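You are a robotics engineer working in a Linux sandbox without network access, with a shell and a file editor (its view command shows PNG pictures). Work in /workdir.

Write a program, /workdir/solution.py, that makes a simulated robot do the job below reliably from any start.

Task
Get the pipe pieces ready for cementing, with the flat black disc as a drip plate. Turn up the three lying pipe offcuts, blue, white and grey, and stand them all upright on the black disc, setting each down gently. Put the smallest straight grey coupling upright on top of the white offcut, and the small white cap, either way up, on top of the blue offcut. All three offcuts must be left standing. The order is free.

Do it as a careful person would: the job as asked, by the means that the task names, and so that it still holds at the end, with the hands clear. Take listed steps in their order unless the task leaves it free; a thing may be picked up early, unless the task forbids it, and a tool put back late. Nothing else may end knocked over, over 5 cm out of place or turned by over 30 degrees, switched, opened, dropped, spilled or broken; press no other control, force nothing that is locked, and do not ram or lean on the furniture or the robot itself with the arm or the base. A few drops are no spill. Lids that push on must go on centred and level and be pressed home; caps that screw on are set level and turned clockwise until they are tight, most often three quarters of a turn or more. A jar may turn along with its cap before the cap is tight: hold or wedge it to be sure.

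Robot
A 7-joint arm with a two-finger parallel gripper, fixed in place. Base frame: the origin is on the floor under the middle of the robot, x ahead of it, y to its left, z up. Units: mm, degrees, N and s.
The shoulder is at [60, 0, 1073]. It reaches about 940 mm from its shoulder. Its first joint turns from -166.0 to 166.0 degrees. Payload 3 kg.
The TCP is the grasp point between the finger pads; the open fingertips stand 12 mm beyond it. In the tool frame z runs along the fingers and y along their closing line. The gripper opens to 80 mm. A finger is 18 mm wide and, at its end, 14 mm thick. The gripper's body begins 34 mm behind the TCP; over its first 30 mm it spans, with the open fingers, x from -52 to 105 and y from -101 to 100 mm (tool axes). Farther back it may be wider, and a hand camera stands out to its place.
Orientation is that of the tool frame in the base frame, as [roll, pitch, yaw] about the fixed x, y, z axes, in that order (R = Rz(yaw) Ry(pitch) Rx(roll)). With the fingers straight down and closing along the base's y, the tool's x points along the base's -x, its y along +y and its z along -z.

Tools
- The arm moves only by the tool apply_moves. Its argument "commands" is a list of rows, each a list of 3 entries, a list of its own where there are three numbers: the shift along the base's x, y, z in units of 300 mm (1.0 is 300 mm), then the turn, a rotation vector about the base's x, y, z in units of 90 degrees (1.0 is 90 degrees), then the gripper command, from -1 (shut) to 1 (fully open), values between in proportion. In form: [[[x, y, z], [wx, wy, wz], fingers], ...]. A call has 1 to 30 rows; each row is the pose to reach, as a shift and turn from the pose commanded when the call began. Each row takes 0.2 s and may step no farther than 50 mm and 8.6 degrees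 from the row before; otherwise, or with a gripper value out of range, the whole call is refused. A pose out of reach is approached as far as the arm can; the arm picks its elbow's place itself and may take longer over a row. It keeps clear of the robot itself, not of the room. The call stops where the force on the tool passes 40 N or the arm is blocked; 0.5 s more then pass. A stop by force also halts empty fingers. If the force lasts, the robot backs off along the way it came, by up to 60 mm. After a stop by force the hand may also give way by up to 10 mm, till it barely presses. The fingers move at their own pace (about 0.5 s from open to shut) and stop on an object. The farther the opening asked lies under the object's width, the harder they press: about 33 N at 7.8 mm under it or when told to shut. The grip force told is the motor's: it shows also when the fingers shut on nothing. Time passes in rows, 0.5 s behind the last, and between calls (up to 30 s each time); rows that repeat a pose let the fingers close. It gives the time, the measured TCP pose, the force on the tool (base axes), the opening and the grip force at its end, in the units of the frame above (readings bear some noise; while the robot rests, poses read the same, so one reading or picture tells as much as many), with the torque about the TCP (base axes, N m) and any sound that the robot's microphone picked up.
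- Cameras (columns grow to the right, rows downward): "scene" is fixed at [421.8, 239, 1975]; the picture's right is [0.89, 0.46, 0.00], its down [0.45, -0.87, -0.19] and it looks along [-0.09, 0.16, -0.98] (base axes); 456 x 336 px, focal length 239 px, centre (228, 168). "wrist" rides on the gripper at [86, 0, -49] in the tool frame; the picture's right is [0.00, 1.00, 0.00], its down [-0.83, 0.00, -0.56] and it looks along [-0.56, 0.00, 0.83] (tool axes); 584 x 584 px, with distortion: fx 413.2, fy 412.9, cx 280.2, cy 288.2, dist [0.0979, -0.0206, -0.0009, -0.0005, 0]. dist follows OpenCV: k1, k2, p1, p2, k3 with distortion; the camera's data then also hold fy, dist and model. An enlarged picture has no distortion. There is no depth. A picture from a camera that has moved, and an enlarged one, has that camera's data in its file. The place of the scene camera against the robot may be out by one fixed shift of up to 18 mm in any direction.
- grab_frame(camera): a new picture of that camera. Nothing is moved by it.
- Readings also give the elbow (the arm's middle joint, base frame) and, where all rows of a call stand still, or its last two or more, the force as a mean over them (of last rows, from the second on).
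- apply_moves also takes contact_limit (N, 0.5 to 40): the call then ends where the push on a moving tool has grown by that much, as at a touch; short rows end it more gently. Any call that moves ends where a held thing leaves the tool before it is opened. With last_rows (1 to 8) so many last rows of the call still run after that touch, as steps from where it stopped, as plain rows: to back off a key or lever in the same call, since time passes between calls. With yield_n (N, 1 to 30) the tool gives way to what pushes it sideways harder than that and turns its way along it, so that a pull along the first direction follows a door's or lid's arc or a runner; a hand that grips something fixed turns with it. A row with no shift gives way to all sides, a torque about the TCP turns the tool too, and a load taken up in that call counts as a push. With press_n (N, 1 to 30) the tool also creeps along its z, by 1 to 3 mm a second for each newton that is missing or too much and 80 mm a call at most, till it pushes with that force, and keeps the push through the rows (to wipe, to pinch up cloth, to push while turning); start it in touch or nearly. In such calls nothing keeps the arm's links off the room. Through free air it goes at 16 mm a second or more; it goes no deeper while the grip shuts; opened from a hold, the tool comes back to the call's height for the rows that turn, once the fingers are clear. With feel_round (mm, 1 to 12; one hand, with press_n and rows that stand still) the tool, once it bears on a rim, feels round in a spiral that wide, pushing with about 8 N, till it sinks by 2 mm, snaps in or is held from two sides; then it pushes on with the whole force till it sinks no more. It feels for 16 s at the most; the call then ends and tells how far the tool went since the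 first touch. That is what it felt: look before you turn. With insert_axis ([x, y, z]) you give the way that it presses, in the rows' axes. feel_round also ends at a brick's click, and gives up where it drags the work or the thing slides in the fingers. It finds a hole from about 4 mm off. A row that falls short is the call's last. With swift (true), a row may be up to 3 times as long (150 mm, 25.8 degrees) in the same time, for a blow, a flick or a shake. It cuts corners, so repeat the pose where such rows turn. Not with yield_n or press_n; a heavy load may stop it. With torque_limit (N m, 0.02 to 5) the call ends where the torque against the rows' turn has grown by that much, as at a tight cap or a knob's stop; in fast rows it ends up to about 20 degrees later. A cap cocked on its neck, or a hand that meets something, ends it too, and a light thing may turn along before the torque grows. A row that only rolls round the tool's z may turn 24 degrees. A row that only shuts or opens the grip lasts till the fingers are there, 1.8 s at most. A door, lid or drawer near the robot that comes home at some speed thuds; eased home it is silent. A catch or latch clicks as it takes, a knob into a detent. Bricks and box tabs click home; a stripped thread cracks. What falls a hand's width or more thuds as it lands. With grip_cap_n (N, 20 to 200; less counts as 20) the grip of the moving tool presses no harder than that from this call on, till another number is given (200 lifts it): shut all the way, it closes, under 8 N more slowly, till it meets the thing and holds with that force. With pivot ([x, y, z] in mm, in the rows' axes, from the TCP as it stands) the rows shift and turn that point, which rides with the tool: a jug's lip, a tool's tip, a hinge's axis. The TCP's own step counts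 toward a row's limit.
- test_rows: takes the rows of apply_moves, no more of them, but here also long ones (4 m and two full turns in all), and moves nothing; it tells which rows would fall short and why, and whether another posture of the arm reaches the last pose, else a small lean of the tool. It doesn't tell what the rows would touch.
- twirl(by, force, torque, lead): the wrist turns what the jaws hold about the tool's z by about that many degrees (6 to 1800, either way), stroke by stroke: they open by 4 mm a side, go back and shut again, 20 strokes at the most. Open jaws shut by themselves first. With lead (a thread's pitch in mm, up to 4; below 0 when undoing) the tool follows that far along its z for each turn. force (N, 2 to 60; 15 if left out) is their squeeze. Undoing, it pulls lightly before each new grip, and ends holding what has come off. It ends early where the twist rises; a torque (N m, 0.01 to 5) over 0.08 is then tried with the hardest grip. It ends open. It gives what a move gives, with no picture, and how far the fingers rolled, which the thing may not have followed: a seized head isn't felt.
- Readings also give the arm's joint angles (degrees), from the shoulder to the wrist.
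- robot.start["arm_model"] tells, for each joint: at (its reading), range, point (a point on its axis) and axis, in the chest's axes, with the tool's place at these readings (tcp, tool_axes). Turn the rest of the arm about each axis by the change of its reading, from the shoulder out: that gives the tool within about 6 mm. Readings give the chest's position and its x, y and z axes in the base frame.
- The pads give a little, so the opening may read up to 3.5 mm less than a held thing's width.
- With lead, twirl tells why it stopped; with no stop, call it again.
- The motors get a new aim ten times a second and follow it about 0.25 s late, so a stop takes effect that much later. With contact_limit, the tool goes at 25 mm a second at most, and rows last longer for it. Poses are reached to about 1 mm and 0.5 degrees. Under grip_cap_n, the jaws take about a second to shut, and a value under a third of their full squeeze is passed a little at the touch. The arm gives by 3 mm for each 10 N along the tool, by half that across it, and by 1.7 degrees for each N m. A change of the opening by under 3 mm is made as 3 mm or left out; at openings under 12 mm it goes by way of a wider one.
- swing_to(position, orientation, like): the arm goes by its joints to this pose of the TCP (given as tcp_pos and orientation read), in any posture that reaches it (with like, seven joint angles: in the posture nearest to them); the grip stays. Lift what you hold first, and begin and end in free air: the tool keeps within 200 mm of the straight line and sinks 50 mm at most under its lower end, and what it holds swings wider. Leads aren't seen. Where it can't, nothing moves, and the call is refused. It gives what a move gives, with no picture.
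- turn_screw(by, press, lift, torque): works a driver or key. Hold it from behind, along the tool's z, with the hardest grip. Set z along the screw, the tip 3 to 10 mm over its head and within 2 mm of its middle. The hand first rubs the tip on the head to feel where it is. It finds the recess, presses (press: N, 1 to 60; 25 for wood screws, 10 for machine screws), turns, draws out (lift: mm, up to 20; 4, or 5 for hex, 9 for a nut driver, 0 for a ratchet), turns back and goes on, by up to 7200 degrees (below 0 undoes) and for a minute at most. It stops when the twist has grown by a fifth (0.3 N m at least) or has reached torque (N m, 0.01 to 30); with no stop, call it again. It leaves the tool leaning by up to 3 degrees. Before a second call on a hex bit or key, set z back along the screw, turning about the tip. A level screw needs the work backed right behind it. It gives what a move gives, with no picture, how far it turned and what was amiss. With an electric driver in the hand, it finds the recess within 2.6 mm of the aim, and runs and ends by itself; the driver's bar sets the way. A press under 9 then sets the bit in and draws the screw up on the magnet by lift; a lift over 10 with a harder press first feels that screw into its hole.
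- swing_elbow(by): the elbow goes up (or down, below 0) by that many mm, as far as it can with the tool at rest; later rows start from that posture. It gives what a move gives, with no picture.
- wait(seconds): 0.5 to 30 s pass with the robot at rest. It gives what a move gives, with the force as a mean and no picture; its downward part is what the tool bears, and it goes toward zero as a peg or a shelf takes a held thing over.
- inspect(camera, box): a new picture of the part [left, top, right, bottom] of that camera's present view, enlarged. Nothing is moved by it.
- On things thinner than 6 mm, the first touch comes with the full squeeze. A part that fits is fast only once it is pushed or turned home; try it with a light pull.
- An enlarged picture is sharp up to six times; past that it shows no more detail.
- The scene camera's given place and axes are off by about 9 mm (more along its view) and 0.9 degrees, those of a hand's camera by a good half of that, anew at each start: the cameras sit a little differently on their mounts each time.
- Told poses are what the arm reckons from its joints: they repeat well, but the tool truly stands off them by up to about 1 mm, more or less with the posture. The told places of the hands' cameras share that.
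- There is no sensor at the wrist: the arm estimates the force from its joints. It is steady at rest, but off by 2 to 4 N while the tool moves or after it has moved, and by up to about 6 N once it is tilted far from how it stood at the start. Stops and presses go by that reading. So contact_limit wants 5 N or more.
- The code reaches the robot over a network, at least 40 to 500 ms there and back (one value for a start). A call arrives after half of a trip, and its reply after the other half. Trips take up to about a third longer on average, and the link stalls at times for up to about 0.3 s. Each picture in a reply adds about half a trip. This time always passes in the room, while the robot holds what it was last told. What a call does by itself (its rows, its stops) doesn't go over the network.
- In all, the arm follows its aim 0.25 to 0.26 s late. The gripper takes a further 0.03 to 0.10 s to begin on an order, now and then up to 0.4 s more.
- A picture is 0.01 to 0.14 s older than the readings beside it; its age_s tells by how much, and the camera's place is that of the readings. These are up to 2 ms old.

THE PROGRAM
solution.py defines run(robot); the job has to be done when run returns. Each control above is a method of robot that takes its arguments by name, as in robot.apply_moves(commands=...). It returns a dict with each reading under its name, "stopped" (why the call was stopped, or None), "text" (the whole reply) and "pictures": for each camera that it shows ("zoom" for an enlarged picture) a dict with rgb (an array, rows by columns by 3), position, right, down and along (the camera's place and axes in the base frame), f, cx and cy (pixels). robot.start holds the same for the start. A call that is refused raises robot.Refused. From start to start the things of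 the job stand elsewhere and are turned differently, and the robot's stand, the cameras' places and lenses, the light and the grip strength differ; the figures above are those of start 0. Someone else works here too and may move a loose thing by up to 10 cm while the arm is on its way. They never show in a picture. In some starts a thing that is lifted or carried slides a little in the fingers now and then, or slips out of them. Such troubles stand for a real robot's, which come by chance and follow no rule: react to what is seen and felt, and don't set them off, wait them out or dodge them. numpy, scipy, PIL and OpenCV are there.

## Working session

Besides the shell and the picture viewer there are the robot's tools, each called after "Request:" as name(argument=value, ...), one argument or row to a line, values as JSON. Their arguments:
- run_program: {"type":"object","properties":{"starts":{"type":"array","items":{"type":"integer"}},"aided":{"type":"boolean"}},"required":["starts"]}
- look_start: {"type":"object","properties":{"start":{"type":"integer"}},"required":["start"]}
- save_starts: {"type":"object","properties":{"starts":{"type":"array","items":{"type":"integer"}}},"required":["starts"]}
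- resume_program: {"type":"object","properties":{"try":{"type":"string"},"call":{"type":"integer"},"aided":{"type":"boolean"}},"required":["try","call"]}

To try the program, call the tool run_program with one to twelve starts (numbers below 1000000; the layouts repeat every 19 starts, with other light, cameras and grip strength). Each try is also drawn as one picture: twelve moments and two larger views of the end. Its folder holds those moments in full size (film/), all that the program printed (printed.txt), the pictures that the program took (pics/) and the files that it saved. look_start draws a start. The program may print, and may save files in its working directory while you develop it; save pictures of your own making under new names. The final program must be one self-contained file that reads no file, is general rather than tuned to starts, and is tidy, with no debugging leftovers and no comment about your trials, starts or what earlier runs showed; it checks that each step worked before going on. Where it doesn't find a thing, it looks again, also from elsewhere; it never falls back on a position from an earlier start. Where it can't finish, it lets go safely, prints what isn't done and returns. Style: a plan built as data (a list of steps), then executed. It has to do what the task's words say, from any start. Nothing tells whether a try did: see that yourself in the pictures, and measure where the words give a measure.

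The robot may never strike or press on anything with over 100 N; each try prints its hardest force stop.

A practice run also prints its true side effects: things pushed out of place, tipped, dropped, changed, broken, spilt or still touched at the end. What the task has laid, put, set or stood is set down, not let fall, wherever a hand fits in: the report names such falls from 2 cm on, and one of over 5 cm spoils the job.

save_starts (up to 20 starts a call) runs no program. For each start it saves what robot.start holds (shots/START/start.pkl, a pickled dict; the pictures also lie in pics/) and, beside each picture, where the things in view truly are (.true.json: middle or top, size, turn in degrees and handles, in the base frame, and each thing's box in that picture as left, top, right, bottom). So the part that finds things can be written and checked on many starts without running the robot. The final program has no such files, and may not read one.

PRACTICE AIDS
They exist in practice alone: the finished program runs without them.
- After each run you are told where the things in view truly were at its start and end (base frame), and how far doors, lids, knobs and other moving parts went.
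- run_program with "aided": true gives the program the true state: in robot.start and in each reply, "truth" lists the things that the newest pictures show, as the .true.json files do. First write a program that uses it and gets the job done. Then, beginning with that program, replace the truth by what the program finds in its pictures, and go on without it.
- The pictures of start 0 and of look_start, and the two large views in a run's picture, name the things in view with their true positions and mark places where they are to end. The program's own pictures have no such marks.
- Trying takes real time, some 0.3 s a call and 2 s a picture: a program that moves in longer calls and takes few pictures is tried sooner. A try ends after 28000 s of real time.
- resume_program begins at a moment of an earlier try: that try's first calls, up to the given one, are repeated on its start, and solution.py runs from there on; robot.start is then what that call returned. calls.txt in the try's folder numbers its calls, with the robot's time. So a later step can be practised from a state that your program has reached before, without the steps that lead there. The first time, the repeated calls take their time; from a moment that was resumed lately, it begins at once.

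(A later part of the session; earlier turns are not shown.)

```bash
cd /workdir; cat dev/p1_base.py dev/p2_plan.py
```

```text
"""Stand three pipe offcuts on the black disc, then put a coupling and a cap on two of them.

Units are mm and degrees in the robot's base frame. A hand pose is (x, y, z, azimuth, tilt) with
the fingers' closing line level: at tilt 0 the fingers point down, and a positive tilt swings
them toward the azimuth, which brings the hand camera underneath.
"""
import itertools
from collections import Counter
from contextlib import contextmanager, suppress
from dataclasses import dataclass, replace
from functools import cached_property, partial

import cv2
import numpy as np
from scipy.ndimage import maximum_filter
from scipy.optimize import least_squares
from scipy.signal import fftconvolve
from scipy.spatial.transform import Rotation


# --------------------------------------------------------------------------- the things and the plan

@dataclass(frozen=True)
class Kind:
    """A sort of tube: outer and inner radius, length and colour."""
    name: str
    radius: float
    bore: float
    length: float
    colour: str


GREY = Kind("grey offcut", 16.0, 13.5, 80.0, "grey")
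WHITE = Kind("white offcut", 16.0, 13.5, 100.0, "white")
BLUE = Kind("blue offcut", 16.0, 13.5, 130.0, "blue")
CAP = Kind("white cap", 17.0, 13.0, 16.0, "white")
COUPLING = Kind("smallest coupling", 14.0, 10.0, 39.0, "grey")
MIDDLE_COUPLING = Kind("middle coupling", 16.5, 12.5, 46.0, "grey")
LARGE_COUPLING = Kind("large coupling", 20.0, 16.0, 56.0, "grey")
DISC = Kind("black disc", 80.0, 75.5, 7.0, "white")      # known by its bright rim
KINDS = (DISC, BLUE, WHITE, GREY, CAP, LARGE_COUPLING, MIDDLE_COUPLING, COUPLING)
ELBOW_ARMS = (Kind("large elbow", 20.0, 16.0, 68.0, "grey"), Kind("middle elbow", 16.5, 12.5, 56.0, "grey"),
              Kind("small elbow", 14.0, 10.0, 48.0, "grey"))
PRINT_HEIGHT = 10.0                                      # of the coupling's size mark, over its middle
TOP_DOWN = (CAP, COUPLING, BLUE, WHITE, GREY, DISC)      # the job's things, the uppermost first


@dataclass(frozen=True)
class Step:
    """Stand `thing` upright on `base`; `spot` is (away from the robot, leftward) from its middle."""
    thing: Kind
    base: Kind
    spot: tuple = (0.0, 0.0)


# Far before near and short before tall, so that the hand never reaches across what stands.
PLAN = [
    Step(GREY, DISC, (30.0, 0.0)),
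    Step(WHITE, DISC, (-24.0, 40.0)),
    Step(BLUE, DISC, (-24.0, -40.0)),
    Step(COUPLING, WHITE),
    Step(CAP, BLUE),
]

BENCH_HEIGHT, BENCH_DEPTH = 860.0, 550.0
SHELF_FRONT, SHELF_UNDERSIDE = 420.0, 305.0              # from the bench's front edge and top
TRAY_INSIDE, TRAY_OUTSIDE = np.array([146.0, 196.0]), np.array([158.0, 208.0])
TRAY_FLOOR, TRAY_RIM = 4.0, 110.0
CAMERA_PLACE = np.array([86.0, 0.0, -49.0])              # in the tool frame
CAMERA_LOOK = np.array([-0.563, 0.0, 0.826])
FULL_OPENING = 80.0
FLAT = 0.95                                              # a lying tube's middle over its radius
UP = np.array([0.0, 0.0, 1.0])


class Trouble(Exception):
    """A part of a step did not work; the step can be tried anew."""


class Knock(Trouble):
    """Something was met or has fallen, so things near the hand may have been disturbed."""


class Unreachable(Trouble):
    """No clear way was found, and nothing has been moved."""


# --------------------------------------------------------------------------- geometry

def unit(v):
    return v / np.maximum(np.linalg.norm(v, axis=-1, keepdims=True), 1e-9)


def heading(angle):
    a = np.radians(angle)
    return np.stack([np.cos(a), np.sin(a), np.zeros_like(a)], -1)


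def bearing(v):
    return np.degrees(np.arctan2(v[..., 1], v[..., 0]))


def nearest_turn(angle, to, period=360.0):
    return angle + period * np.round((to - angle) / period)


def apart(a, b):
    """Level distance between two points."""
    return float(np.hypot(a[0] - b[0], a[1] - b[1]))


def tool_axes(poses):
    """Rotation matrices of hand poses."""
    ahead, tilt = heading(poses[..., 3]), np.radians(poses[..., 4:5])
    x = -np.cos(tilt) * ahead - np.sin(tilt) * UP
    z = np.sin(tilt) * ahead - np.cos(tilt) * UP
    return np.stack([x, np.cross(z, x), z], -1)


def shifted(pose, by):
    return pose + np.r_[by, 0.0, 0.0]


def outside_corner(a, b):
    """Signed distance from a corner, given the signed distances from its two faces."""
    return np.hypot(np.maximum(a, 0), np.maximum(b, 0)) + np.minimum(np.maximum(a, b), 0)


@dataclass(frozen=True)
class Tube:
    """A thing's middle and axis, in the base frame or, while it is held, in the tool frame.

    `way` is 1 if the axis points to the end that belongs on top, -1 if it points away from it, and
    0 if that is not known or makes no odds.
    """
    kind: Kind
    centre: np.ndarray
    axis: np.ndarray
    way: int = 0

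    @property
    def upright(self):
        return abs(self.axis[2]) > 0.9

    @property
    def top(self):
        return self.centre + self.axis * self.kind.length / 2

    @property
    def foot(self):
        return self.centre - self.axis * self.kind.length / 2

    def in_tool(self, origin, axes):
        return replace(self, centre=(self.centre - origin) @ axes, axis=self.axis @ axes)

    def in_base(self, origin, axes):
        return replace(self, centre=origin + axes @ self.centre, axis=axes @ self.axis)

    def normals(self, step):
        """Directions across the axis, `step` degrees apart."""
        side = unit(np.cross(self.axis, np.eye(3)[np.abs(self.axis).argmin()]))
        return heading(np.arange(0.0, 360, step))[:, :2] @ [side, np.cross(side, self.axis)]

    def skin(self, margin=0.0):
        """Points all over the outer wall."""
        spine = np.linspace(self.foot, self.top, int(self.kind.length / 15) + 2)
        return (spine[:, None] + (self.kind.radius + margin) * self.normals(30)).reshape(-1, 3)

    def overlaps(self, other):
        return DISC not in (self.kind, other.kind) and self.distance(other.skin(-6.0)).min() < 0

    def distance(self, points):
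        offset = points - self.centre
        along = offset @ self.axis
        across = np.sqrt(np.maximum((offset ** 2).sum(-1) - along ** 2, 0))
        return outside_corner(across - self.kind.radius, np.abs(along) - self.kind.length / 2)


def standing(kind, foot):
    return Tube(kind, foot + UP * kind.length / 2, UP)


@dataclass(frozen=True)
class Bench:
    """`yaw` points from the front edge to the wall; the edge is `front` from the robot's origin."""
    yaw: float
    front: float
    top: float = BENCH_HEIGHT
    doubt: float = 0.0

    def point(self, depth, along, height=0.0):
        depth, along = np.broadcast_arrays(depth, along)
        return ((self.front + depth)[..., None] * heading(self.yaw)
                + along[..., None] * heading(self.yaw + 90) + (self.top + height) * UP)

    def depth(self, points):
        return points @ heading(self.yaw) - self.front

    def along(self, points):
        return points @ heading(self.yaw + 90)

    def distance(self, points):
        """Distance from the wall and the shelf over the bench."""
        depth, height = self.depth(points) + self.doubt, points[..., 2] - self.top
        return np.minimum(BENCH_DEPTH - depth, outside_corner(SHELF_FRONT - depth, SHELF_UNDERSIDE - height))


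@dataclass(frozen=True)
class Tray:
    """`centre` lies on the bench top; `yaw` runs along the short sides."""
    centre: np.ndarray
    yaw: float
    doubt: float = 0.0

    def beyond(self, points, half):
        offset = points - self.centre
        return outside_corner(np.abs(offset @ heading(self.yaw)) - half[0],
                              np.abs(offset @ heading(self.yaw + 90)) - half[1])

    def holds(self, points):
        return self.beyond(points, TRAY_INSIDE) < 0

    def distance(self, points):
        height, inside = points[..., 2] - self.centre[2], self.beyond(points, TRAY_INSIDE)
        walls = outside_corner(np.maximum(-inside, self.beyond(points, TRAY_OUTSIDE)), height - TRAY_RIM)
        return np.minimum(walls, outside_corner(inside, height - TRAY_FLOOR)) - self.doubt


class Room:
    """What has been seen so far."""

    def __init__(self, bench):
        self.bench = bench
        self.tray = None
        self.tubes = {}
        self.doubtful = set()           # things that may not be where `tubes` has them
        self.elbows = []                # as two tubes each
        self.span = (0.0, 0.0)          # the stretch along the bench on which things were seen
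        self.warmth = 0.0               # the bench top's colour in this light

    def ground(self, points):
        """Height of the surface that a thing at these places would rest on."""
        z = np.full(points.shape[:-1], self.bench.top)
        if self.tray is not None:
            z = z + TRAY_FLOOR * self.tray.holds(points)
        if DISC in self.tubes:
            off = np.linalg.norm((points - self.tubes[DISC].centre)[..., :2], axis=-1)
            z = z + DISC.length * (off < DISC.radius)
        return z

    def distances(self, points):
        """The points' distances from the bench top, then from each other solid thing."""
        solids = [solid for solid in (self.bench, self.tray, *self.tubes.values(), *self.elbows) if solid is not None]
        return np.array([points[..., 2] - self.bench.top] + [solid.distance(points) for solid in solids])

    def stands_on(self, kind, base):
        if kind not in self.tubes or base not in self.tubes:
            return False
        upper, lower = self.tubes[kind], self.tubes[base]
        leeway = base.bore - kind.radius if base == DISC else 6.0
        return (upper.upright and lower.upright and abs(upper.foot[2] - lower.top[2]) < 4
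                and apart(upper.foot, lower.top) < leeway)

    @contextmanager
    def without(self, *kinds):
        """The room as it will be once these things are lifted."""
        kept = self.tubes
        self.tubes = {kind: tube for kind, tube in kept.items() if kind not in kinds}
        try:
            yield
        finally:
            self.tubes = kept

    def note(self, tube):
        """Take a sighting as certain; it also bears out the offcut that the thing stands on."""
        self.tubes[tube.kind] = tube
        self.doubtful -= {tube.kind} | {base for base in self.tubes if base != DISC and self.stands_on(tube.kind, base)}


# --------------------------------------------------------------------------- the robot's own shape

def loft(layers, spacing=12.0):
    """Points on the skin of a body whose cross-sections are given as (z, x0, x1, y0, y1)."""
    def steps(a, b, size):
        return np.linspace(a, b, int(np.ceil(size / spacing)) + 1)

    layers = np.array(layers, float)
    cuts = [layers[0]]
    for a, b in zip(layers, layers[1:]):
        cuts += list(steps(a, b, abs(b[0] - a[0]))[1:])
    return np.array([(x, y, z) for i, (z, x0, x1, y0, y1) in enumerate(cuts)
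                     for x in steps(x0, x1, x1 - x0) for y in steps(y0, y1, y1 - y0)
                     if i == 0 or x in (x0, x1) or y in (y0, y1)])


def balls(points, radius):
    return np.c_[points, np.full(len(points), radius)]


FINGER = balls(loft([(12, -9, 9, 0, 14), (-8, -9, 9, 0, 15), (-24, -11, 11, 12, 26),
                     (-34, -11, 11, 12, 26)], 9.0), 1.5)
PALM = np.vstack([
    balls(loft([(-34, -18, 18, -94, 94), (-46, -21, 21, -101, 100), (-94, -31, 31, -104, 102),
                (-118, -30, 30, -104, 102)]), 4.0),
    balls(loft([(-46, -52, -31, -17, 17), (-86, -52, -31, -17, 17)]), 4.0),
    balls(loft([(-47, 94, 96, -21, 21), (-62, 75, 107, -21, 21), (-68, 78, 111, -21, 21),
                (-83, 90, 92, -21, 21)]), 8.0),
    balls(np.linspace((30, 0, -92), (80, 0, -68), 6), 9.0),
    balls(np.linspace((0, 0, -140), (0, 0, -255), 5), 58.0),
    balls(np.array([(0, -65, -135)]), 42.0),
])


def hand_shape(opening, held=None):
    """The hand, with what it holds, as balls (x, y, z, radius with a margin) in the tool frame."""
    finger = FINGER + (0, opening / 2, 0, 0)
    parts = [PALM, finger, finger * (1, -1, 1, 1)]
    if held is not None:
        parts.append(balls(held.skin(), 0.0))
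    return np.vstack(parts)


class Arm:
    """The arm's kinematics, to tell beforehand what it reaches and where its wrist will be."""

    def __init__(self, start):
        model, chest = start["arm_model"], np.array(start["chest axes"])
        self.at, self.range = np.array(model["at"]), np.array(model["range"])
        self.points = np.array(model["point"]) @ chest + start["chest position"]
        self.axes = np.array(model["axis"]) @ chest
        self.tcp = np.array(model["tcp"]) @ chest + start["chest position"]
        self.tool = (np.array(model["tool_axes"]) @ chest).T
        self.shoulder = self.points[1]

    def forward(self, joints):
        turn, shift = np.tile(np.eye(3), (len(joints), 1, 1)), np.zeros((len(joints), 3))
        points, axes = [], []
        for point, axis, angle in zip(self.points, self.axes, (joints - self.at).T):
            points.append(turn @ point + shift)
            axes.append(turn @ axis)
            turn = turn @ Rotation.from_rotvec(np.outer(angle, axis), degrees=True).as_matrix()
            shift = points[-1] - turn @ point
        return turn @ self.tcp + shift, turn @ self.tool, np.stack(points, 1), np.stack(axes, 1)

    def solve(self, poses):
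        """Per pose: whether it is reached, joint angles, and points along the wrist and forearm."""
        goal = tool_axes(poses)
        facing = bearing(poses[:, :3] - 200 * goal[:, :, 2] - self.shoulder)
        joints = np.tile([0.0, 15, 0, 115, 0, 50, 0], (len(poses), 1))
        joints[:, 0], joints[:, 6] = facing, facing - poses[:, 3]
        joints[:, 5] -= poses[:, 4] * np.cos(np.radians(joints[:, 6]))
        lever, spare = 300.0, np.array([5, 5, 5, 21, 10, 4, 8])
        low, high = self.range[:, 0] + spare, self.range[:, 1] - np.minimum(spare, 14)
        for rest in np.r_[np.full(14, 0.5), np.zeros(6)]:
            tcp, tool, points, axes = self.forward(joints)
            twist = Rotation.from_matrix(goal @ tool.transpose(0, 2, 1)).as_rotvec()
            error = np.c_[(poses[:, :3] - tcp) / lever, twist][..., None]
            jac = np.concatenate([np.cross(axes, tcp[:, None] - points) / lever, axes], 2)
            pull = -rest * np.radians(joints * (0, 0, 1, 0, 0.3, 0, 0))[..., None]
            gram = jac.transpose(0, 2, 1) @ jac + 2e-3 * np.eye(6)
            step = np.degrees(pull + jac @ np.linalg.solve(gram, error - jac.transpose(0, 2, 1) @ pull))
            joints = np.clip(joints + np.clip(step[..., 0], -25, 25), low, high)
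        reached = np.linalg.norm(error[..., 0], axis=1) < 0.006
        wrist, across, forearm = points[:, 5], axes[:, 5], axes[:, 4]
        links = [wrist, wrist + 70 * across, wrist - 70 * across, wrist - 110 * forearm,
                 wrist - 220 * forearm, points[:, 3]]
        return reached, joints, np.stack(links, 1)


# --------------------------------------------------------------------------- planning of moves

LINK_RADIUS = 68.0
TRAVEL_MARGIN, HEADROOM = 14.0, 42.0                     # from things, and over the bench top


def stretch(a, b, mm, degrees):
    """How many steps of the given size lie between two poses."""
    return max(np.linalg.norm((b - a)[:3]) / mm, np.linalg.norm((b - a)[3:]) / degrees)


def sampled(path, mm=12.0, degrees=5.0):
    legs = [np.linspace(a, b, int(stretch(a, b, mm, degrees)) + 2)[1:] for a, b in zip(path, path[1:])]
    return np.vstack([path[0]] + legs)


def ranked(cost):
    """Indices of the finite costs, the lowest first."""
    return np.argsort(cost)[:np.isfinite(cost).sum()]


class Planner:
    """Finds poses and paths that keep the hand, its load and the arm off the room."""

    def __init__(self, arm, room):
        self.arm, self.room = arm, room
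        self.random = np.random.default_rng(0)

    def gaps(self, poses, shape):
        """The hand's distance from each solid thing (rows) at each pose (columns)."""
        points = poses[:, None, :3] + shape[:, :3] @ tool_axes(poses).transpose(0, 2, 1)
        return (self.room.distances(points) - shape[:, 3]).min(2)

    def gap(self, poses, shape):
        return self.gaps(poses, shape).min(0)

    def strain(self, poses):
        """How awkward each pose is for the arm; infinite where it is out of reach or in the way."""
        reached, joints, links = self.arm.solve(poses)
        clear = self.room.distances(links).min((0, 2)) > LINK_RADIUS
        to_limit = np.minimum(joints - self.arm.range[:, 0], self.arm.range[:, 1] - joints)
        cost = (np.maximum(0, 1 - to_limit / 35) ** 2).sum(1) + (joints[:, 2] / 45) ** 2 + (joints[:, 4] / 90) ** 2
        return np.where(reached & clear, cost, np.inf)

    def rate(self, outer, inner, shape):
        """Cost of going straight between each outer and inner pose; infinite where that fails."""
        cost = self.strain(inner)
        for part in np.linspace(0, 1, 6):
            alive = np.flatnonzero(np.isfinite(cost))
            if not len(alive):
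                break
            poses = inner[alive] + part * (outer - inner)[alive]
            gaps = self.gaps(poses, shape)
            cost[alive] += np.where(gaps.min(0) > 0, (np.clip(1 - gaps / 15, 0, 1) ** 2).sum(0), np.inf)
            if part == 1:
                cost[alive] = (cost[alive] + self.strain(poses)) / 2
        return cost

    def azimuths(self, point, step=15.0):
        """The hand's azimuths that the last joint may allow at this place."""
        return bearing(point - self.arm.shoulder) + np.arange(-135.0, 225.0, step)

    def passable(self, path, shape):
        """Whether a path keeps its distance; next to its ends it may be as close as they are."""
        poses = sampled(path)
        ends = self.gaps(poses[[0, -1]], shape)
        margins = np.r_[HEADROOM, np.full(len(ends) - 1, TRAVEL_MARGIN)][:, None]
        moved = np.r_[0, np.cumsum(np.linalg.norm(np.diff(poses, axis=0) * (1, 1, 1, 2, 2), axis=1))]
        allowed = [np.minimum(end[:, None], margins) - 1.0 + margins * np.maximum(way - 60, 0) / 70
                   for end, way in zip(ends.T, (moved, moved[-1] - moved))]
        need = np.minimum(margins, np.minimum(*allowed))
        for part in (slice(2, None, 4), slice(None)):
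            if np.any(self.gaps(poses[part], shape) < need[:, part]):
                return False
        return bool(np.isfinite(self.strain(poses[2:-1:2])).all()) if len(poses) > 3 else True

    def routes(self, start, goal, shape):
        """Clear paths from start to goal, the low and direct ones first."""
        return (path for path in self.route_ideas(start, goal) if self.passable(path, shape))

    def route_ideas(self, start, goal):
        back = -heading(self.room.bench.yaw)
        yield [start, goal]
        for height, retreat in sorted(itertools.product((15, 35, 60, 90, 130, 180), (0, 70, 150)),
                                      key=lambda pair: pair[0] + 0.8 * pair[1]):
            ends = []
            for pose in (start, goal):
                drawn = shifted(pose, back * np.clip(self.room.bench.depth(pose[:3]) - 150, 0, retreat))
                ends.append([pose, drawn, shifted(drawn, height * UP)])
            yield ends[0] + ends[1][::-1]
            level = max(start[2], goal[2]) + height - 15
            ends[0][2], ends[1][2] = (np.r_[end[2][:2], level, end[2][3:]] for end in ends)
            yield ends[0] + ends[1][::-1]
        for _ in range(300):
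            ends = []
            for pose in (start, goal):
                away = self.random.uniform(0, 120) * unit(self.random.normal(size=3) + 1.5 * UP + back)
                ends.append(shifted(pose, away * (1, 1, away[2] > 0)))
            middle = (ends[0] + ends[1]) / 2 + self.random.normal(size=5) * (70, 70, 0, 25, 15)
            middle[2] += self.random.uniform(0, 200)
            yield [start, ends[0], middle, ends[1], goal]

    def viewpoints(self, target, distance, slant, azimuth, shape, sides=(0.0,)):
        """Poses from which the hand camera sees the target about as asked, the best first.

        `sides` tells how far to the left or right of the picture's middle the target may show.
        """
        choices = np.array(list(itertools.product(self.azimuths(target), (-62, -48, -34, -22, -10, 2, 14),
                                                  (0.8, 1.0, 1.25), sides)))
        poses = np.c_[np.zeros((len(choices), 3)), choices[:, :2]]
        axes = tool_axes(poses)
        look = unit(axes @ CAMERA_LOOK + choices[:, 3:] * axes[..., 1])
        poses[:, :3] = target - distance * choices[:, 2:3] * look - axes @ CAMERA_PLACE
        cost = (((np.degrees(np.arccos(-look[:, 2])) - slant) / 22) ** 2 + np.abs(poses[:, 3] - azimuth) / 60
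                + 4 * np.abs(choices[:, 2] - 1))
        gaps = self.gaps(poses, shape)
        clear = (gaps[0] > HEADROOM) & (gaps.min(0) > 22)
        if not clear.any():
            return poses[clear]
        sight_lines = target - look[clear, None] * np.arange(35.0, 0.8 * distance, 6)[:, None]
        hidden = self.room.distances(sight_lines).min((0, 2)) < 8
        return poses[clear][ranked(cost[clear] + 3 * hidden + self.strain(poses[clear]))]


# --------------------------------------------------------------------------- planning of grips

HOVER = 65.0


@dataclass(frozen=True)
class Grip:
    """`lean` is the hand's tilt once the thing is upright, `depth` the pads' distance from its top."""
    lean: float
    depth: float
    opening: float


def fingertips(tilt):
    """How far the fingers reach below the TCP at this tilt, with a little to spare."""
    return 2.5 - (FINGER[:, :3] @ tool_axes(np.r_[0, 0, 0, 0, tilt])[2]).min()


def grips(kind, leans):
    """The grips with these leans, first with room to spare and then in ever tighter forms."""
    for spare, part in ((14.0, 1.0), (9.0, 0.7), (8.0, 0.1)):
        for lean in leans:
            depth = min(part * min(20.0, kind.length / 3.5), kind.length - fingertips(lean))
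            yield Grip(lean, depth, 2 * kind.radius + spare)


def release_opening(kind):
    return 2 * kind.radius + 13.0


def pick_poses(tube, grip, azimuths):
    """Hand poses that take the tube in this grip."""
    if tube.upright:
        tilt, ups = grip.lean, np.tile(UP, (len(azimuths), 1))
    else:
        side = 1.0 if grip.lean > 0 else -1.0
        tilt = grip.lean - 90 * side
        turns = bearing(tube.axis) + np.arange(-540.0, 541.0, 180.0)
        azimuths = turns[(turns >= azimuths[0]) & (turns <= azimuths[-1])]
        if abs(grip.lean) <= 60:                            # to be stood up, so the right way up
            azimuths = azimuths[side * tube.way * (heading(azimuths) @ tube.axis) >= 0]
        ups = side * heading(azimuths)
    places = tube.centre + ups * (tube.kind.length / 2 - grip.depth)
    ground = tube.centre[2] - (tube.kind.length / 2 if tube.upright else tube.kind.radius * FLAT)
    places[:, 2] = np.maximum(places[:, 2], ground + fingertips(tilt))
    return np.c_[places, azimuths, np.full(len(azimuths), tilt)]


def as_held(tube, grip, origin, axes):
    """The tube in the tool frame, its axis pointing to the end that is to be on top."""
    held = tube.in_tool(origin, axes)
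    up = tool_axes(np.r_[0, 0, 0, 0, grip.lean])[2]
    flip = 1 if held.axis @ up > 0 else -1
    return Tube(tube.kind, held.centre * (1, 0, 1), flip * unit(held.axis * (1, 0, 1)), flip * tube.way)


def place_poses(held, centres, azimuths, upright=True):
    """Hand poses that bring the held thing's middle to these places, standing or lying."""
    tilt = np.degrees(np.arctan2(-held.axis[0], -held.axis[2]))
    if not upright:
        tilt -= 90 * np.sign(tilt)
    poses = np.c_[centres, azimuths, np.full(len(azimuths), tilt)]
    poses[:, :3] -= tool_axes(poses) @ held.centre
    return poses


def standoff(poses):
    """Where the hand waits before setting down, and goes afterwards: drawn back if it leans."""
    back = -45 * np.sign(poses[..., 4:5]) * heading(poses[..., 3]) + 16 * UP
    away = np.where(np.abs(poses[..., 4:5]) > 25, back, 50 * UP)
    return np.concatenate([poses[..., :3] + away, poses[..., 3:]], -1)
```

```bash
cd /workdir; cat dev/p3_picture.py dev/p4_vision.py
```

```text
# --------------------------------------------------------------------------- pictures

def sample(image, pixels):
    """Interpolated image values at an array of pixel places."""
    count = pixels[..., 0].size
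    maps = np.resize(pixels.astype(np.float32), (count // 1024 + 1, 1024, 2))
    values = cv2.remap(image, maps, None, cv2.INTER_LINEAR, borderMode=cv2.BORDER_REPLICATE)
    return values.reshape(-1, *image.shape[2:])[:count].reshape(pixels.shape[:-1] + image.shape[2:])


def smooth(image, sigma):
    return cv2.GaussianBlur(image, (0, 0), sigma)


class Picture:
    """A picture with its camera; `hand` is the tool's (origin, axes, opening) if it rides on it."""

    def __init__(self, data, hand=None):
        self.data, self.hand = data, hand
        self.told_origin = np.array(data["position"]) if hand is None else hand[0] + hand[1] @ CAMERA_PLACE
        told = np.c_[data["right"], data["down"], data["along"]]
        self.told_axes = Rotation.from_matrix(told).as_matrix()
        self.size = np.array(data["rgb"].shape[1::-1])
        self.slope_cache = {}
        self.correct(np.zeros(6))

    def correct(self, mount):
        """Apply the camera's mounting error: a shift and a turn in its own axes."""
        self.origin = self.told_origin + self.told_axes @ mount[:3]
        self.axes = self.told_axes @ Rotation.from_rotvec(mount[3:], degrees=True).as_matrix()

    def project(self, points):
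        local = (points - self.origin) @ self.axes
        depth = np.maximum(local[..., 2], 1.0)
        a, b = np.clip(local[..., 0] / depth, -1.6, 1.6), np.clip(local[..., 1] / depth, -1.6, 1.6)
        k1, k2, p1, p2 = self.data.get("dist", np.zeros(5))[:4]
        r2 = a * a + b * b
        grow = 1 + (k1 + k2 * r2) * r2 + 2 * (p1 * b + p2 * a)
        return np.stack([self.data["cx"] - 0.5 + self.data["f"] * (a * grow + p2 * r2),
                         self.data["cy"] - 0.5 + self.data.get("fy", self.data["f"]) * (b * grow + p1 * r2)], -1)

    def pixel_size(self, point):
        return np.linalg.norm(point - self.origin) / self.data["f"]

    def cover(self, mask, points):
        points = points[(points - self.origin) @ self.axes[:, 2] > 5]
        if len(points) > 2:
            cv2.fillConvexPoly(mask, cv2.convexHull(self.project(points).round().astype(np.int32)), 0)

    @cached_property
    def open_view(self):
        """1 where the room shows, 0 at the border and behind the fingers."""
        mask = np.zeros(self.size[::-1], np.float32)
        mask[3:-3, 3:-3] = 1
        if self.hand is not None:
            origin, axes, opening = self.hand
            finger = FINGER[:, :3] * 1.1 + (0, opening / 2 + 1, 0)
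            for side in (1, -1):
                self.cover(mask, origin + finger * (1, side, 1) @ axes.T)
        return mask

    def view_past(self, tubes):
        """The open view without what these tubes hide."""
        mask = self.open_view.copy()
        for tube in tubes:
            self.cover(mask, tube.skin(1.0))
        return mask

    def shows(self, pixels):
        return sample(self.open_view, pixels) > 0.99

    @cached_property
    def tones(self):
        """Log brightness and warmth (red over blue), whose steps do not depend on the exposure."""
        r, g, b = np.log(self.data["rgb"].astype(np.float32) + 12).transpose(2, 0, 1)
        return np.dstack([(r + g + b) / 3, 3 * smooth(r - b, 1.0)])

    def slopes(self, blur):
        """Change of brightness and warmth per pixel, rightward and downward."""
        if blur not in self.slope_cache:
            down, right = np.gradient(smooth(self.tones, blur), axis=(0, 1))
            self.slope_cache[blur] = np.dstack([right, down]) * (2.5 * blur)
        return self.slope_cache[blur]


def find_bench(pictures, near=None):
    """The bench by its two long edges: the floor before it is warmer, the wall behind it lighter."""
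    if near is None:
        yaws, fronts, reach, top = np.arange(-120, 120, 1.5), np.arange(200, 620, 8.0), 18, BENCH_HEIGHT
    else:
        yaws, fronts, reach, top = near.yaw + np.arange(-3, 3.1, 0.2), near.front + np.arange(-40, 41, 2.0), 4, near.top
    edges = ((0.0, 1, -0.54), (BENCH_DEPTH, 0, 0.7))      # depth, tone and its step toward the wall
    votes = np.zeros((len(yaws), len(fronts)))
    for (i, yaw), picture, (depth, tone, step) in itertools.product(enumerate(yaws), pictures, edges):
        line = Bench(yaw, depth, top).point(fronts[:, None], np.arange(-700, 700, 12.0))
        before, behind = (picture.project(line + way * heading(yaw)) for way in (-reach, reach))
        change = (sample(picture.tones, behind) - sample(picture.tones, before))[..., tone] / step
        votes[i] += (np.clip(change, 0, 1) ** 2 * picture.shows(before) * picture.shows(behind)).sum(1)
    i, j = np.unravel_index(votes.argmax(), votes.shape)
    return Bench(yaws[i], fronts[j], top)


# --------------------------------------------------------------------------- fitting models to edges

STILL = np.zeros(3)
NEAR_END, FAR_END = slice(-30), slice(-30, -20)          # among the pieces of an outline


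@dataclass(frozen=True)
class Fit:
    """How well edges bear a tube out (0 to 1), overall and at its weaker end, and its share in view."""
    tube: Tube
    support: float
    ends: float
    share: float

    def shows(self, share):
        """Whether so much of the outline is in view; of a wide ring, less will do."""
        return self.share * max(1.0, self.tube.kind.radius / 36) > share

    @property
    def good(self):
        """Enough for a thing that was expected here."""
        return self.support > 0.42 and self.shows(0.35) and (self.tube.upright or self.ends > 0.33)

    @property
    def clear(self):
        """Enough for a thing that might be anywhere."""
        return self.good and self.support > 0.53 and self.shows(0.6)


def outline(kind, centres, axes, eye):
    """Pieces of the edges that tubes show to the eye: their middles, and the way along each."""
    radius, half = 0.988 * kind.radius, kind.length / 2
    along = ((eye - centres) * axes).sum(-1, keepdims=True)
    axes, along = axes * np.where(along < 0, -1, 1), np.abs(along)
    across = eye - centres - along * axes + 1e-3
    limb = np.arccos(np.minimum(radius / np.linalg.norm(across, axis=-1, keepdims=True), 1))
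    count = 24 if kind.radius < 50 else 72
    circle, spread = np.linspace(-np.pi, np.pi, count, endpoint=False), np.linspace(-0.9, 0.9, 10)
    open_end, step = along > half, 2 * np.pi / count
    parts = [  # height, radius, angle from the eye's side, length round the tube and length along it
        (half, radius, circle, radius * step * (open_end | (np.abs(circle) < limb)), 0.0),
        (half, 0.988 * kind.bore, circle, kind.bore * step * open_end, 0.0),
        (-half, radius, limb * spread, radius * limb / 5, 0.0),
        (half * spread, radius, limb, 0.0, half / 5 * (limb > 0)),
        (half * spread, radius, -limb, 0.0, half / 5 * (limb > 0)),
    ]
    parts = [np.broadcast_arrays(*part, limb)[:5] for part in parts]
    height, out, angle, round_it, along_it = np.concatenate(parts, axis=-1)[..., None]
    axes, front = axes[:, None], unit(across)[:, None]
    side, cos, sin = np.cross(axes, front), np.cos(angle), np.sin(angle)
    return (centres[:, None] + height * axes + out * (cos * front + sin * side),
            round_it * (cos * side - sin * front) + along_it * axes)


def edge_support(picture, points, ways, blur, view):
    """For each piece: how clear an edge runs along it, its weight, and whether it is in view."""
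    pixels = picture.project(points)
    run = picture.project(points + 0.1 * ways) - pixels
    length = np.linalg.norm(run, axis=-1)
    right, down = (run / (length[..., None] + 1e-9)).transpose(2, 0, 1)[..., None]
    slopes = sample(picture.slopes(blur), pixels)
    crossing = np.linalg.norm(slopes[..., :2] * down - slopes[..., 2:] * right, axis=-1)
    running = np.linalg.norm(slopes[..., :2] * right + slopes[..., 2:] * down, axis=-1)
    return crossing / (crossing + 2 * running + 0.12), np.sqrt(length), sample(view, pixels)


def evidence(support, weight, seen, counted=1.0):
    """Mean support of the counted pieces; a hidden one gets as much as a chance edge would."""
    weight = weight * counted
    return (weight * (seen * support + (1 - seen) * 0.25)).sum(1) / (weight.sum(1) + 1e-9)


def best_fit(judge, count):
    """The `count` numbers in -1..1 that judge(tries, blur) rates highest, bred from the best of many."""
    random = np.random.default_rng(0)
    tries = random.uniform(-1, 1, (150 * count ** 2, count))
    tries[::4] *= 0.25
    for blur in (3.0, 3.0, 2.0, 2.0, 1.4, 1.4, 1.0, 1.0, 1.0):
        best = tries[np.argsort(-judge(tries, blur))[:24]]
        a, b, c = best[random.integers(24, size=(3, 60 * count))]
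        tries = np.clip(np.vstack([best, a + random.uniform(0.2, 1.0, (len(a), 1)) * (b - c)]), -1, 1)
    return best[:1]


def fit_tube(picture, guess, moves, view, doubt=0.0):
    """Fit a tube to the edges. Each move is a largest (shift, turn), and costs `doubt` in full."""
    moves = np.array([np.r_[shift, turn] for shift, turn in moves])

    def moved(amounts):
        change = amounts @ moves
        return guess.centre + change[:, :3], Rotation.from_rotvec(change[:, 3:], degrees=True).apply(guess.axis)

    def pieces(amounts, blur):
        return edge_support(picture, *outline(guess.kind, *moved(amounts), picture.origin), blur, view)

    counted = pieces(np.zeros((1, len(moves))), 1.0)[2]
    best = best_fit(lambda tries, blur: evidence(*pieces(tries, blur), counted) - doubt * np.abs(tries).sum(1),
                    len(moves))
    (centre,), (axis,) = moved(best)
    (support,), (weight,), (seen,) = pieces(best, 1.0)
    share = weight * seen / (weight.sum() + 1e-9)
    ends = [support[end] @ share[end] / share[end].sum() for end in (NEAR_END, FAR_END) if share[end].sum() > 0.05]
    return Fit(replace(guess, centre=centre, axis=axis), support @ share / max(share.sum(), 1e-3),
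               min(ends, default=0.0), share.sum())


def refit(picture, tube, reach, view):
    """Fit a tube that rests within `reach` of where it was."""
    moves = [(reach * heading(0.0), STILL), (reach * heading(90.0), STILL)]
    return fit_tube(picture, tube, moves + [(STILL, 8 * UP)] * (not tube.upright), view)


def has_its_colour(picture, tube, view, bench_warmth):
    """Whether the face that the tube turns to the camera has the colour of its kind."""
    if tube.kind == DISC:
        return True
    toward = unit(picture.origin - tube.top)
    if tube.upright and toward[2] > 0.5:
        points = tube.top + (tube.kind.radius + tube.kind.bore) / 2 * heading(np.arange(0.0, 360, 15))
    else:
        points = np.linspace(tube.foot, tube.top, 12)[1:-1] + 0.9 * tube.kind.radius * toward
    pixels = picture.project(points)
    pixels = pixels[sample(view, pixels) > 0.5]
    if len(pixels) < 3:
        return False
    brightness, warmth = np.median(sample(picture.tones, pixels), axis=0) - (4.8, bench_warmth - 0.3)
    paleness = brightness + 1.5 * warmth
    return {"blue": warmth < -1.2, "white": paleness > -0.15,
            "grey": -1.2 < warmth < 0.17 and paleness < 0.2}[tube.kind.colour]


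def fit_load(picture, held):
    """Fit the held thing; that it has slid or swung round the pads is believed only on clear signs."""
    origin, axes, _ = picture.hand
    tube, closing = held.in_base(origin, axes), axes[:, 1]
    across = np.cross(closing, tube.axis)
    firm = [(2 * way, STILL) for way in (tube.axis, across, closing)]
    loose = [(min(20, tube.kind.length / 2) * tube.axis, STILL), (6 * across, STILL), firm[2],
             (np.radians(20) * np.cross(closing, tube.centre - origin), 20 * closing)]
    near, far = (fit_tube(picture, tube, moves, picture.open_view, 0.02) for moves in (firm, loose))
    fit = far if far.support > near.support + 0.05 else near
    if fit.ends < 0.3:
        anywhere = fit_tube(picture, tube, [(0.6 * tube.kind.length * tube.axis, STILL), *loose[1:]], picture.open_view, 0.02)
        fit = anywhere if anywhere.ends > 0.45 and anywhere.support > fit.support + 0.08 else fit
    return replace(fit, tube=fit.tube.in_tool(origin, axes))


def print_marks(picture, tube, view):
    """How much fine, bright print shows on the half of a coupling that its axis points to, and on the other."""
    size = 2 * int(1.0 / picture.pixel_size(tube.centre)) + 3
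    marks = cv2.morphologyEx(smooth(picture.tones[..., 0], 0.8), cv2.MORPH_TOPHAT, np.ones((size, size), np.uint8))
    normals = tube.normals(8)
    middles = tube.centre + (tube.kind.radius + 0.3) * normals + PRINT_HEIGHT * np.outer((1, -1), tube.axis)[:, None]
    patch = (np.linspace(-9, 9, 25)[:, None, None] * np.cross(normals, tube.axis)[:, None, None]
             + np.linspace(-1.5, 1.5, 5)[:, None] * tube.axis)
    pixels = picture.project(middles[:, :, None, None] + patch)
    amounts = (np.clip(sample(marks, pixels) / 0.2 - 0.3, 0, 1) * sample(view, pixels)).mean((2, 3))
    return (amounts * ((unit(picture.origin - middles) * normals).sum(-1) > 0.3)).max(1)


def solve_mount(sightings, height):
    """The camera's mounting error and a thing's middle, from (picture, middle in camera axes) pairs."""
    def errors(x):
        rows = [x[:3] / 8, x[3:6] / 0.5, (x[8:] - height) / 2]
        for picture, seen in sightings:
            picture.correct(x[:6])
            ray, off = unit(seen), (x[6:] - picture.origin) @ picture.axes - seen
            rows += [np.cross(ray, off) / 0.3, [ray @ off / (0.006 * seen[2])]]
        return np.concatenate(rows)

    picture, seen = sightings[0]
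    fit = least_squares(errors, np.r_[np.zeros(6), picture.origin + picture.axes @ seen])
    return fit.x[:6], fit.x[6:], np.abs(errors(fit.x)[7:]).max()


# --------------------------------------------------------------------------- searching the bench

def edge_map(views, area, step):
    """Edges seen on a level grid, as complex numbers whose angle is twice the edge's direction."""
    total, count = 0.0, 0.0
    for picture, view in views:
        pixels = picture.project(area)
        down, across = np.gradient(smooth(sample(picture.tones, pixels), 1.0), axis=(0, 1))
        way, seen = across - 1j * down, sample(view, pixels)
        total = total + seen * (way ** 2).sum(-1) / ((np.abs(way) ** 2).sum(-1) + 0.002 * step)
        count = count + seen
    return total / np.maximum(count, 1)


def circle_line(radius):
    points = radius * np.exp(2j * np.pi * np.arange(0, 1, 0.1 / radius))
    return points, 1j * points / radius


def polygon_line(corners):
    points = np.concatenate([np.linspace(a, b, int(abs(b - a)), endpoint=False)
                             for a, b in zip(corners, np.roll(corners, -1))])
    ways = np.roll(points, -1) - points
    return points, ways / np.abs(ways)


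def box_line(half):
    return polygon_line(np.array([1, -1, -1, 1]) * half[0] + 1j * np.array([1, 1, -1, -1]) * half[1])


def match_lines(views, room, height, lines, turns, step, count):
    """The `count` best (place, direction) matches of level lines at this height over the ground."""
    bench = room.bench
    area = bench.point(np.arange(-20.0, BENCH_DEPTH, step)[:, None], np.arange(-850.0, 850, step))
    coarse = area[::8, ::8] + height * UP
    seen = np.flatnonzero(np.any([picture.shows(picture.project(coarse)) for picture, _ in views], axis=(0, 1)))
    if len(seen) < 2:
        return []
    area = area[:, 8 * seen[0]:8 * seen[-1]]
    area[..., 2] = room.ground(area) + height
    edges = edge_map(views, area, step)
    points, ways = map(np.concatenate, zip(*lines))
    size, scores = int(np.abs(points).max() / step) + 2, []
    for turn in np.exp(1j * np.radians(turns)):
        cells = np.round(size * (1 + 1j) - points * turn / step)
        kernel = np.zeros((2 * size + 1, 2 * size + 1), np.complex64)
        np.add.at(kernel, (cells.real.astype(int), cells.imag.astype(int)), np.conj(ways * turn) ** 2 / len(ways))
        scores.append(fftconvolve(edges, kernel, mode="same").real)
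    best = np.max(scores, axis=0)
    peaks = np.argwhere((best == maximum_filter(best, int(24 / step))) & (best > 0.15))
    peaks = peaks[np.argsort(-best[tuple(peaks.T)])[:count]]
    return [(area[i, j], bench.yaw + turns[np.argmax([score[i, j] for score in scores])]) for i, j in peaks]


def search(picture, kind, room, view):
    """Fits of the thing wherever the picture hints at it, standing or lying."""
    views, guesses = [(picture, view)], []
    rings = [circle_line(kind.radius), circle_line(kind.bore)]
    for top, _ in match_lines(views, room, kind.length, rings, [0.0], 1.2, 3):
        guesses.append(Tube(kind, top - UP * kind.length / 2, UP))
    if kind != DISC:
        box = [box_line((kind.length / 2, kind.radius))]
        for centre, turn in match_lines(views, room, FLAT * kind.radius, box, np.arange(0.0, 180, 6), 2.5, 3):
            guesses.append(Tube(kind, centre, heading(turn)))
    return [refit(picture, guess, 5 if guess.upright else 10, view) for guess in guesses]


def candidates(pictures, kinds, room, hiding=()):
    """Fits of these things in the right colours and clear of the `hiding` tubes, the best first."""
    fits = []
    for picture in pictures:
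        view = picture.view_past(hiding)
        fits += [fit for kind in kinds for fit in search(picture, kind, room, view)
                 if fit.good and room.bench.depth(fit.tube.centre) > 0
                 and not any(fit.tube.overlaps(tube) for tube in hiding)
                 and has_its_colour(picture, fit.tube, view, room.warmth)]
    return sorted(fits, key=lambda fit: -fit.support)


def assign(fits):
    """One tube of each kind, no two in one place."""
    found = {}
    for fit in fits:
        if fit.clear and not any(fit.tube.overlaps(tube) for tube in found.values()):
            found.setdefault(fit.tube.kind, fit.tube)
    return found


def find_elbows(pictures, room):
    """The arms of the elbows that lie in the tray."""
    arms = []
    for kind in ELBOW_ARMS:
        side, far = kind.radius, kind.length - kind.radius
        shape = polygon_line(np.array([far - side * 1j, far + side * 1j, side + side * 1j, side + far * 1j,
                                       -side + far * 1j, -side, -0.7 * (side + side * 1j), -side * 1j]))
        views = [(picture, picture.view_past(arms + list(room.tubes.values()))) for picture in pictures
                 if picture.shows(picture.project(room.tray.centre[None]))[0]]
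        matches = match_lines(views, room, FLAT * side, [shape], np.arange(0.0, 360, 6), 2.5, 6) if views else []
        for bend, turn in [match for match in matches if room.tray.beyond(match[0], TRAY_INSIDE) < -side][:1]:
            arms += [Tube(kind, bend + (far - side) / 2 * way, way) for way in heading(turn + np.array([0.0, 90.0]))]
    return arms


def find_tray(pictures, room):
    """The tray by the two edges of its rim, or None."""
    lines = [box_line(TRAY_INSIDE), box_line(TRAY_OUTSIDE)]
    views = [(picture, picture.open_view) for picture in pictures]
    points, ways = (np.concatenate(part)[::12] for part in zip(*lines))
    for centre, yaw in match_lines(views, Room(room.bench), TRAY_RIM, lines, np.arange(0.0, 180, 2.5), 3.0, 1):
        def judge(tries, blur):
            ahead, left = (heading(yaw + 3 * tries[:, 2] + turn)[:, None] for turn in (0, 90))
            places, runs = (part.real[:, None] * ahead + part.imag[:, None] * left for part in (points, ways))
            places = places + (centre + tries * (8, 8, 0))[:, None]
            return sum(evidence(*edge_support(picture, places, runs, 1.5 * blur, view)) for picture, view in views)

        best = best_fit(judge, 3)
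        return Tray(centre + best[0] * (8, 8, 0) - TRAY_RIM * UP, yaw + 3 * best[0, 2])
```

```bash
cd /workdir; cat dev/p5_hand.py dev/p6_scout.py
```

```text
# --------------------------------------------------------------------------- moving the hand

class Hand:
    """The robot's hand: where it is, what it holds, and the calls that move it."""

    def __init__(self, robot):
        self.robot = robot
        self.opening = FULL_OPENING
        self.held = None                # in the tool frame
        self.dropped = None             # in the base frame, as it left the fingers
        self.mount = np.zeros(6)
        joints = robot.start["joint angles"]
        self.pose = np.r_[0, 0, 0, joints[0] - joints[6], 0]
        self.read(robot.start, self.pose)

    def read(self, reply, aim):
        self.origin = np.array(reply["tcp_pos"], float)
        self.axes = Rotation.from_euler("xyz", reply["orientation"], degrees=True).as_matrix()
        self.width, self.joints = reply["grip_width"], np.array(reply["joint angles"])
        azimuth = nearest_turn(bearing(self.axes[:, 1]) - 90, (self.pose[3] + aim[3]) / 2)
        tilt = np.degrees(np.arctan2(-self.axes[2, 0], -self.axes[2, 2]))
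        self.pose = np.r_[self.origin, azimuth, tilt]

    @property
    def shape(self):
        return hand_shape(self.opening if self.held is None else self.width, self.held)

    @property
    def load(self):
        """What is held, as a list of tubes in the base frame."""
        return [] if self.held is None else [self.held.in_base(self.origin, self.axes)]

    def rows(self, poses):
        turns = Rotation.from_matrix(tool_axes(poses) @ self.axes.T).as_rotvec(degrees=True)
        for before, turn in zip(turns, turns[1:]):
            if np.linalg.norm(turn - before) > 180:         # past half a turn: keep going the same way
                turn -= 360 * unit(turn)
        fingers = 2 * self.opening / FULL_OPENING - 1
        return [[((pose[:3] - self.origin) / 300).tolist(), (turn / 90).tolist(), fingers]
                for pose, turn in zip(poses, turns)]

    def call(self, control, aim, **arguments):
        """Use a control; tells why it stopped, if it did, and notices a lost load."""
        try:
            reply = control(**arguments)
        except self.robot.Refused as refusal:
            raise Trouble(f"the robot refused a move ({refusal})") from refusal
        self.read(reply, aim)
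        if self.held is not None and self.width < 2 * self.held.kind.radius - 8:
            (self.dropped,), self.held = self.load, None
            raise Knock(f"the {self.dropped.kind.name} is no longer in the fingers")
        return reply["stopped"]

    def send(self, rows, aim, **limits):
        return self.call(self.robot.apply_moves, aim, commands=rows, **limits)

    def raise_elbow(self):
        """Undo the elbow's sideways drift, as the planned arm has it on top."""
        if abs(self.joints[2]) > 30:
            self.call(self.robot.swing_elbow, self.pose, by=300)

    def can_follow(self, path):
        poses = sampled(path, 400.0, 40.0)[1:]
        return len(poses) > 30 or "would fall short" not in self.robot.test_rows(commands=self.rows(poses))

    def follow(self, path, pace=1.0):
        """Go along a path, easing in and out of each leg."""
        pace *= 1.0 if self.held is None else 0.7
        stops = sampled([self.pose, *path[1:]], 800 * pace, 100.0)
        for a, b in zip(stops, stops[1:]):
            steps = stretch(a, b, 36 * pace, 6.5 * pace)
            if steps < 0.02 and len(stops) > 2:
                continue
            count = int(steps) + 3
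            speed = np.minimum(np.minimum(np.arange(count), np.arange(count)[::-1]) + 1, 3)
            parts = np.cumsum(speed) / speed.sum()
            stopped = self.send(self.rows(a + np.outer(parts, b - a)), b)
            if stopped:
                raise Knock(f"the arm was stopped ({stopped})")
            if stretch(self.pose, b, 6.0, 3.0) > 1:
                raise Trouble("the arm fell short of a pose")
            if steps > 4:
                self.raise_elbow()

    def settle_at(self, pose):
        """A short, slow move, repeated till the pose is met closely."""
        for _ in range(2):
            if stretch(self.pose, pose, 1.0, 0.8) < 1:
                break
            self.follow([self.pose, pose], 0.5)

    def feel_toward(self, pose, limit, step):
        """Go straight to the pose, but stop at a touch; tells whether there was one."""
        count = min(int(stretch(self.pose, pose, step, 1.0)) + 1, 30)
        poses = np.linspace(self.pose, pose, count + 1)[1:]
        return bool(self.send(self.rows(poses), pose, contact_limit=limit))

    def set_fingers(self, opening):
        if opening != self.opening:
            self.opening = opening
            self.send([[[0, 0, 0], [0, 0, 0], 2 * opening / FULL_OPENING - 1]] * 2, self.pose)

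    def picture(self):
        self.call(self.robot.wait, self.pose, seconds=0.5)
        data = self.robot.grab_frame(camera="wrist")["pictures"]["wrist"]
        picture = Picture(data, (self.origin, self.axes, self.width))
        picture.correct(self.mount)
        return picture


# --------------------------------------------------------------------------- finding things

CLOSE, WIDE = 250.0, 420.0                               # distances to look from
SURVEY_STOPS = (-420.0, -140.0, 140.0, 420.0)            # along the bench
CALIBRATION_VIEWS = ((260, 0, -60), (150, 34, -60), (150, 0, 50), (150, 34, 150))    # distance, slant, azimuth


class Scout:
    """Takes the hand through the room, and keeps up with what its camera shows there."""

    def __init__(self, robot):
        self.hand = Hand(robot)
        first = [Picture(data) for data in robot.start["pictures"].values()]
        self.room = Room(replace(find_bench(first), doubt=60.0))
        self.planner = Planner(Arm(robot.start), self.room)

    def travel(self, goals):
        """Go to the first of these poses that there is a way to."""
        hand = self.hand
        for goal in goals[self.planner.gap(goals, hand.shape) > 0][:8]:
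            for path in itertools.islice(self.planner.routes(hand.pose, goal, hand.shape), 4):
                if hand.can_follow(path):
                    hand.follow(path)
                    return goal
        raise Unreachable("found no clear way")

    def look_at(self, target, distance, slant=0.0, azimuth=None):
        """A picture of the target, past whatever is held."""
        hand = self.hand
        shape, sides = (hand_shape(FULL_OPENING), (0.0,)) if hand.held is None else (hand.shape, (-0.38, 0.38))
        azimuth = hand.pose[3] if azimuth is None else azimuth
        self.travel(self.planner.viewpoints(target, distance, slant, azimuth, shape, sides))
        if hand.held is None:
            hand.set_fingers(FULL_OPENING)
        return hand.picture()

    def look_closely(self, tube, azimuth=None):
        if tube.upright and tube.kind != DISC:
            return self.look_at(tube.top, CLOSE, 22.0, azimuth)
        return self.look_at(tube.centre, CLOSE + tube.kind.radius, 0.0, azimuth)

    def another_azimuth(self, target):
        choices = self.planner.azimuths(target)[4:-4]
        return self.planner.random.choice(choices[np.abs(choices - self.hand.pose[3]) > 60])

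    def survey(self):
        """Map the bench, the tray and the things, and measure how the hand camera is mounted."""
        room = self.room
        pictures = [self.look_at(room.bench.point(250.0, along), WIDE) for along in SURVEY_STOPS]
        room.warmth = np.median([np.median(picture.tones[..., 1][picture.open_view > 0]) for picture in pictures])
        self.map_furniture(pictures, 25.0)
        room.tubes = assign(candidates(pictures, (CAP, WHITE), room))
        self.find(CAP)
        self.calibrate(room.tubes[CAP])
        for picture in pictures:
            picture.correct(self.hand.mount)
        self.map_furniture(pictures, 0.0)
        room.tubes = assign(candidates(pictures, KINDS, room, [room.tubes[CAP]])) | {CAP: room.tubes[CAP]}
        if COUPLING in room.tubes and room.tubes[COUPLING].upright:
            room.tubes[COUPLING] = replace(room.tubes[COUPLING], way=1)
        room.elbows = find_elbows(pictures, room)
        places = room.bench.along(np.array([room.tray.centre] + [tube.centre for tube in room.tubes.values()]))
        room.span = places.min(), places.max()

    def map_furniture(self, pictures, doubt):
        room = self.room
        room.bench = replace(find_bench(pictures, room.bench), doubt=doubt + 10)
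        tray = find_tray(pictures, room)
        if tray is None:
            raise Trouble("the tray was not found")
        room.tray = replace(tray, doubt=doubt / 2)

    def calibrate(self, tube):
        """Find the camera's mounting error from how one thing seems to shift between views."""
        ahead, height, sightings = bearing(tube.centre - self.planner.arm.shoulder), tube.centre[2], []
        for distance, slant, turn in CALIBRATION_VIEWS:
            picture = self.look_at(tube.centre, distance, slant, ahead + turn)
            fit = fit_tube(picture, tube, [(18 * way, STILL) for way in np.eye(3)], picture.open_view)
            sightings.append((picture, (fit.tube.centre - picture.origin) @ picture.axes))
            mount, centre, misfit = solve_mount(sightings, height)
            if not fit.good or misfit > 4:
                raise Trouble("the views for the camera's calibration disagree")
            self.hand.mount, tube = mount, replace(tube, centre=centre)
        self.room.note(replace(tube, centre=np.r_[centre[:2], height]))

    def certain_tubes(self):
        room = self.room
        tubes = [tube for kind, tube in room.tubes.items() if kind not in room.doubtful | {DISC}]
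        return tubes + room.elbows + self.hand.load

    def view_of(self, picture, tube):
        """The part of the picture in which nothing known stands before this thing."""
        def distance(other):
            return np.linalg.norm(other.centre - picture.origin)

        return picture.view_past([other for other in self.certain_tubes() if other.kind != tube.kind
                                  and (tube.kind == DISC or distance(other) < distance(tube))])

    def sight(self, picture, tube, reach, strict=False):
        """Whether the thing is within `reach` of this place, where it is then noted; None if out of view."""
        view = self.view_of(picture, tube)
        fit = refit(picture, tube, reach, view)
        if not fit.shows(0.35):
            return None
        if ((fit.clear if strict else fit.good) and has_its_colour(picture, fit.tube, view, self.room.warmth)
                and not any(fit.tube.overlaps(arm) for arm in self.room.elbows)):
            self.room.note(fit.tube)
            return True
        return False

    def views_for(self, kind):
        """Pictures of where the thing was last, of its surroundings, and then of the whole bench."""
        room, last = self.room, self.room.tubes.get(kind)
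        looks = []
        if last is not None:
            looks += [lambda: self.look_closely(last),
                      lambda: self.look_closely(last, self.another_azimuth(last.centre)),
                      lambda: self.look_at(last.centre, WIDE, 0.0, self.another_azimuth(last.centre))]
        places = room.bench.point(np.array([[130.0], [380.0]]), np.arange(-600.0, 501, 220)).reshape(-1, 3)
        near = self.hand.origin if last is None else last.centre
        looks += [partial(self.look_at, place, 0.8 * WIDE) for place in sorted(places, key=partial(apart, near))]
        for look in looks:
            try:
                yield look()
            except Unreachable:
                continue

    def find(self, kind):
        """Get a close look at the thing, searching ever wider if it is not where it was."""
        room, last, rejected = self.room, self.room.tubes.get(kind), []
        room.doubtful.add(kind)
        for picture in self.views_for(kind):
            for other in TOP_DOWN:
                if other in room.doubtful and other in room.tubes:
                    self.sight(picture, room.tubes[other], 20 if other == kind else 6, strict=True)
            if kind not in room.doubtful:
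                return
            fits = candidates([picture], room.doubtful, room, self.certain_tubes())
            tube = assign([fit for fit in fits if fit.tube.kind != kind
                           or not any(fit.tube.overlaps(other) for other in rejected)]).get(kind)
            if tube is not None:
                if last is not None and last.upright and tube.upright and abs(last.centre[2] - tube.centre[2]) < 8:
                    tube = replace(tube, way=last.way)      # shifted, not fallen
                room.tubes[kind] = tube
                for _ in range(2):
                    if self.sight(self.look_closely(tube, self.another_azimuth(tube.centre)), tube, 20, strict=True):
                        return
                rejected.append(tube)
        raise Trouble(f"the {kind.name} was not found")

    def read_way_up(self, kind):
        """Tell a fallen coupling's ends apart by its print, if that shows from some side."""
        room, marks = self.room, np.zeros(2)
        ahead = bearing(room.tubes[kind].centre - self.planner.arm.shoulder)
        for turn in (45.0, -70.0, 160.0, -10.0, 105.0):
            with suppress(Unreachable):
                picture = self.look_at(room.tubes[kind].centre, 150.0, 44.0, ahead + turn)
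                if self.sight(picture, room.tubes[kind], 4):
                    tube = room.tubes[kind]
                    marks = np.maximum(marks, print_marks(picture, tube, self.view_of(picture, tube)))
            if abs(marks[0] - marks[1]) > 0.2:
                break
        if abs(marks[0] - marks[1]) > 0.08:
            room.tubes[kind] = replace(room.tubes[kind], way=int(np.sign(marks[0] - marks[1])))
```

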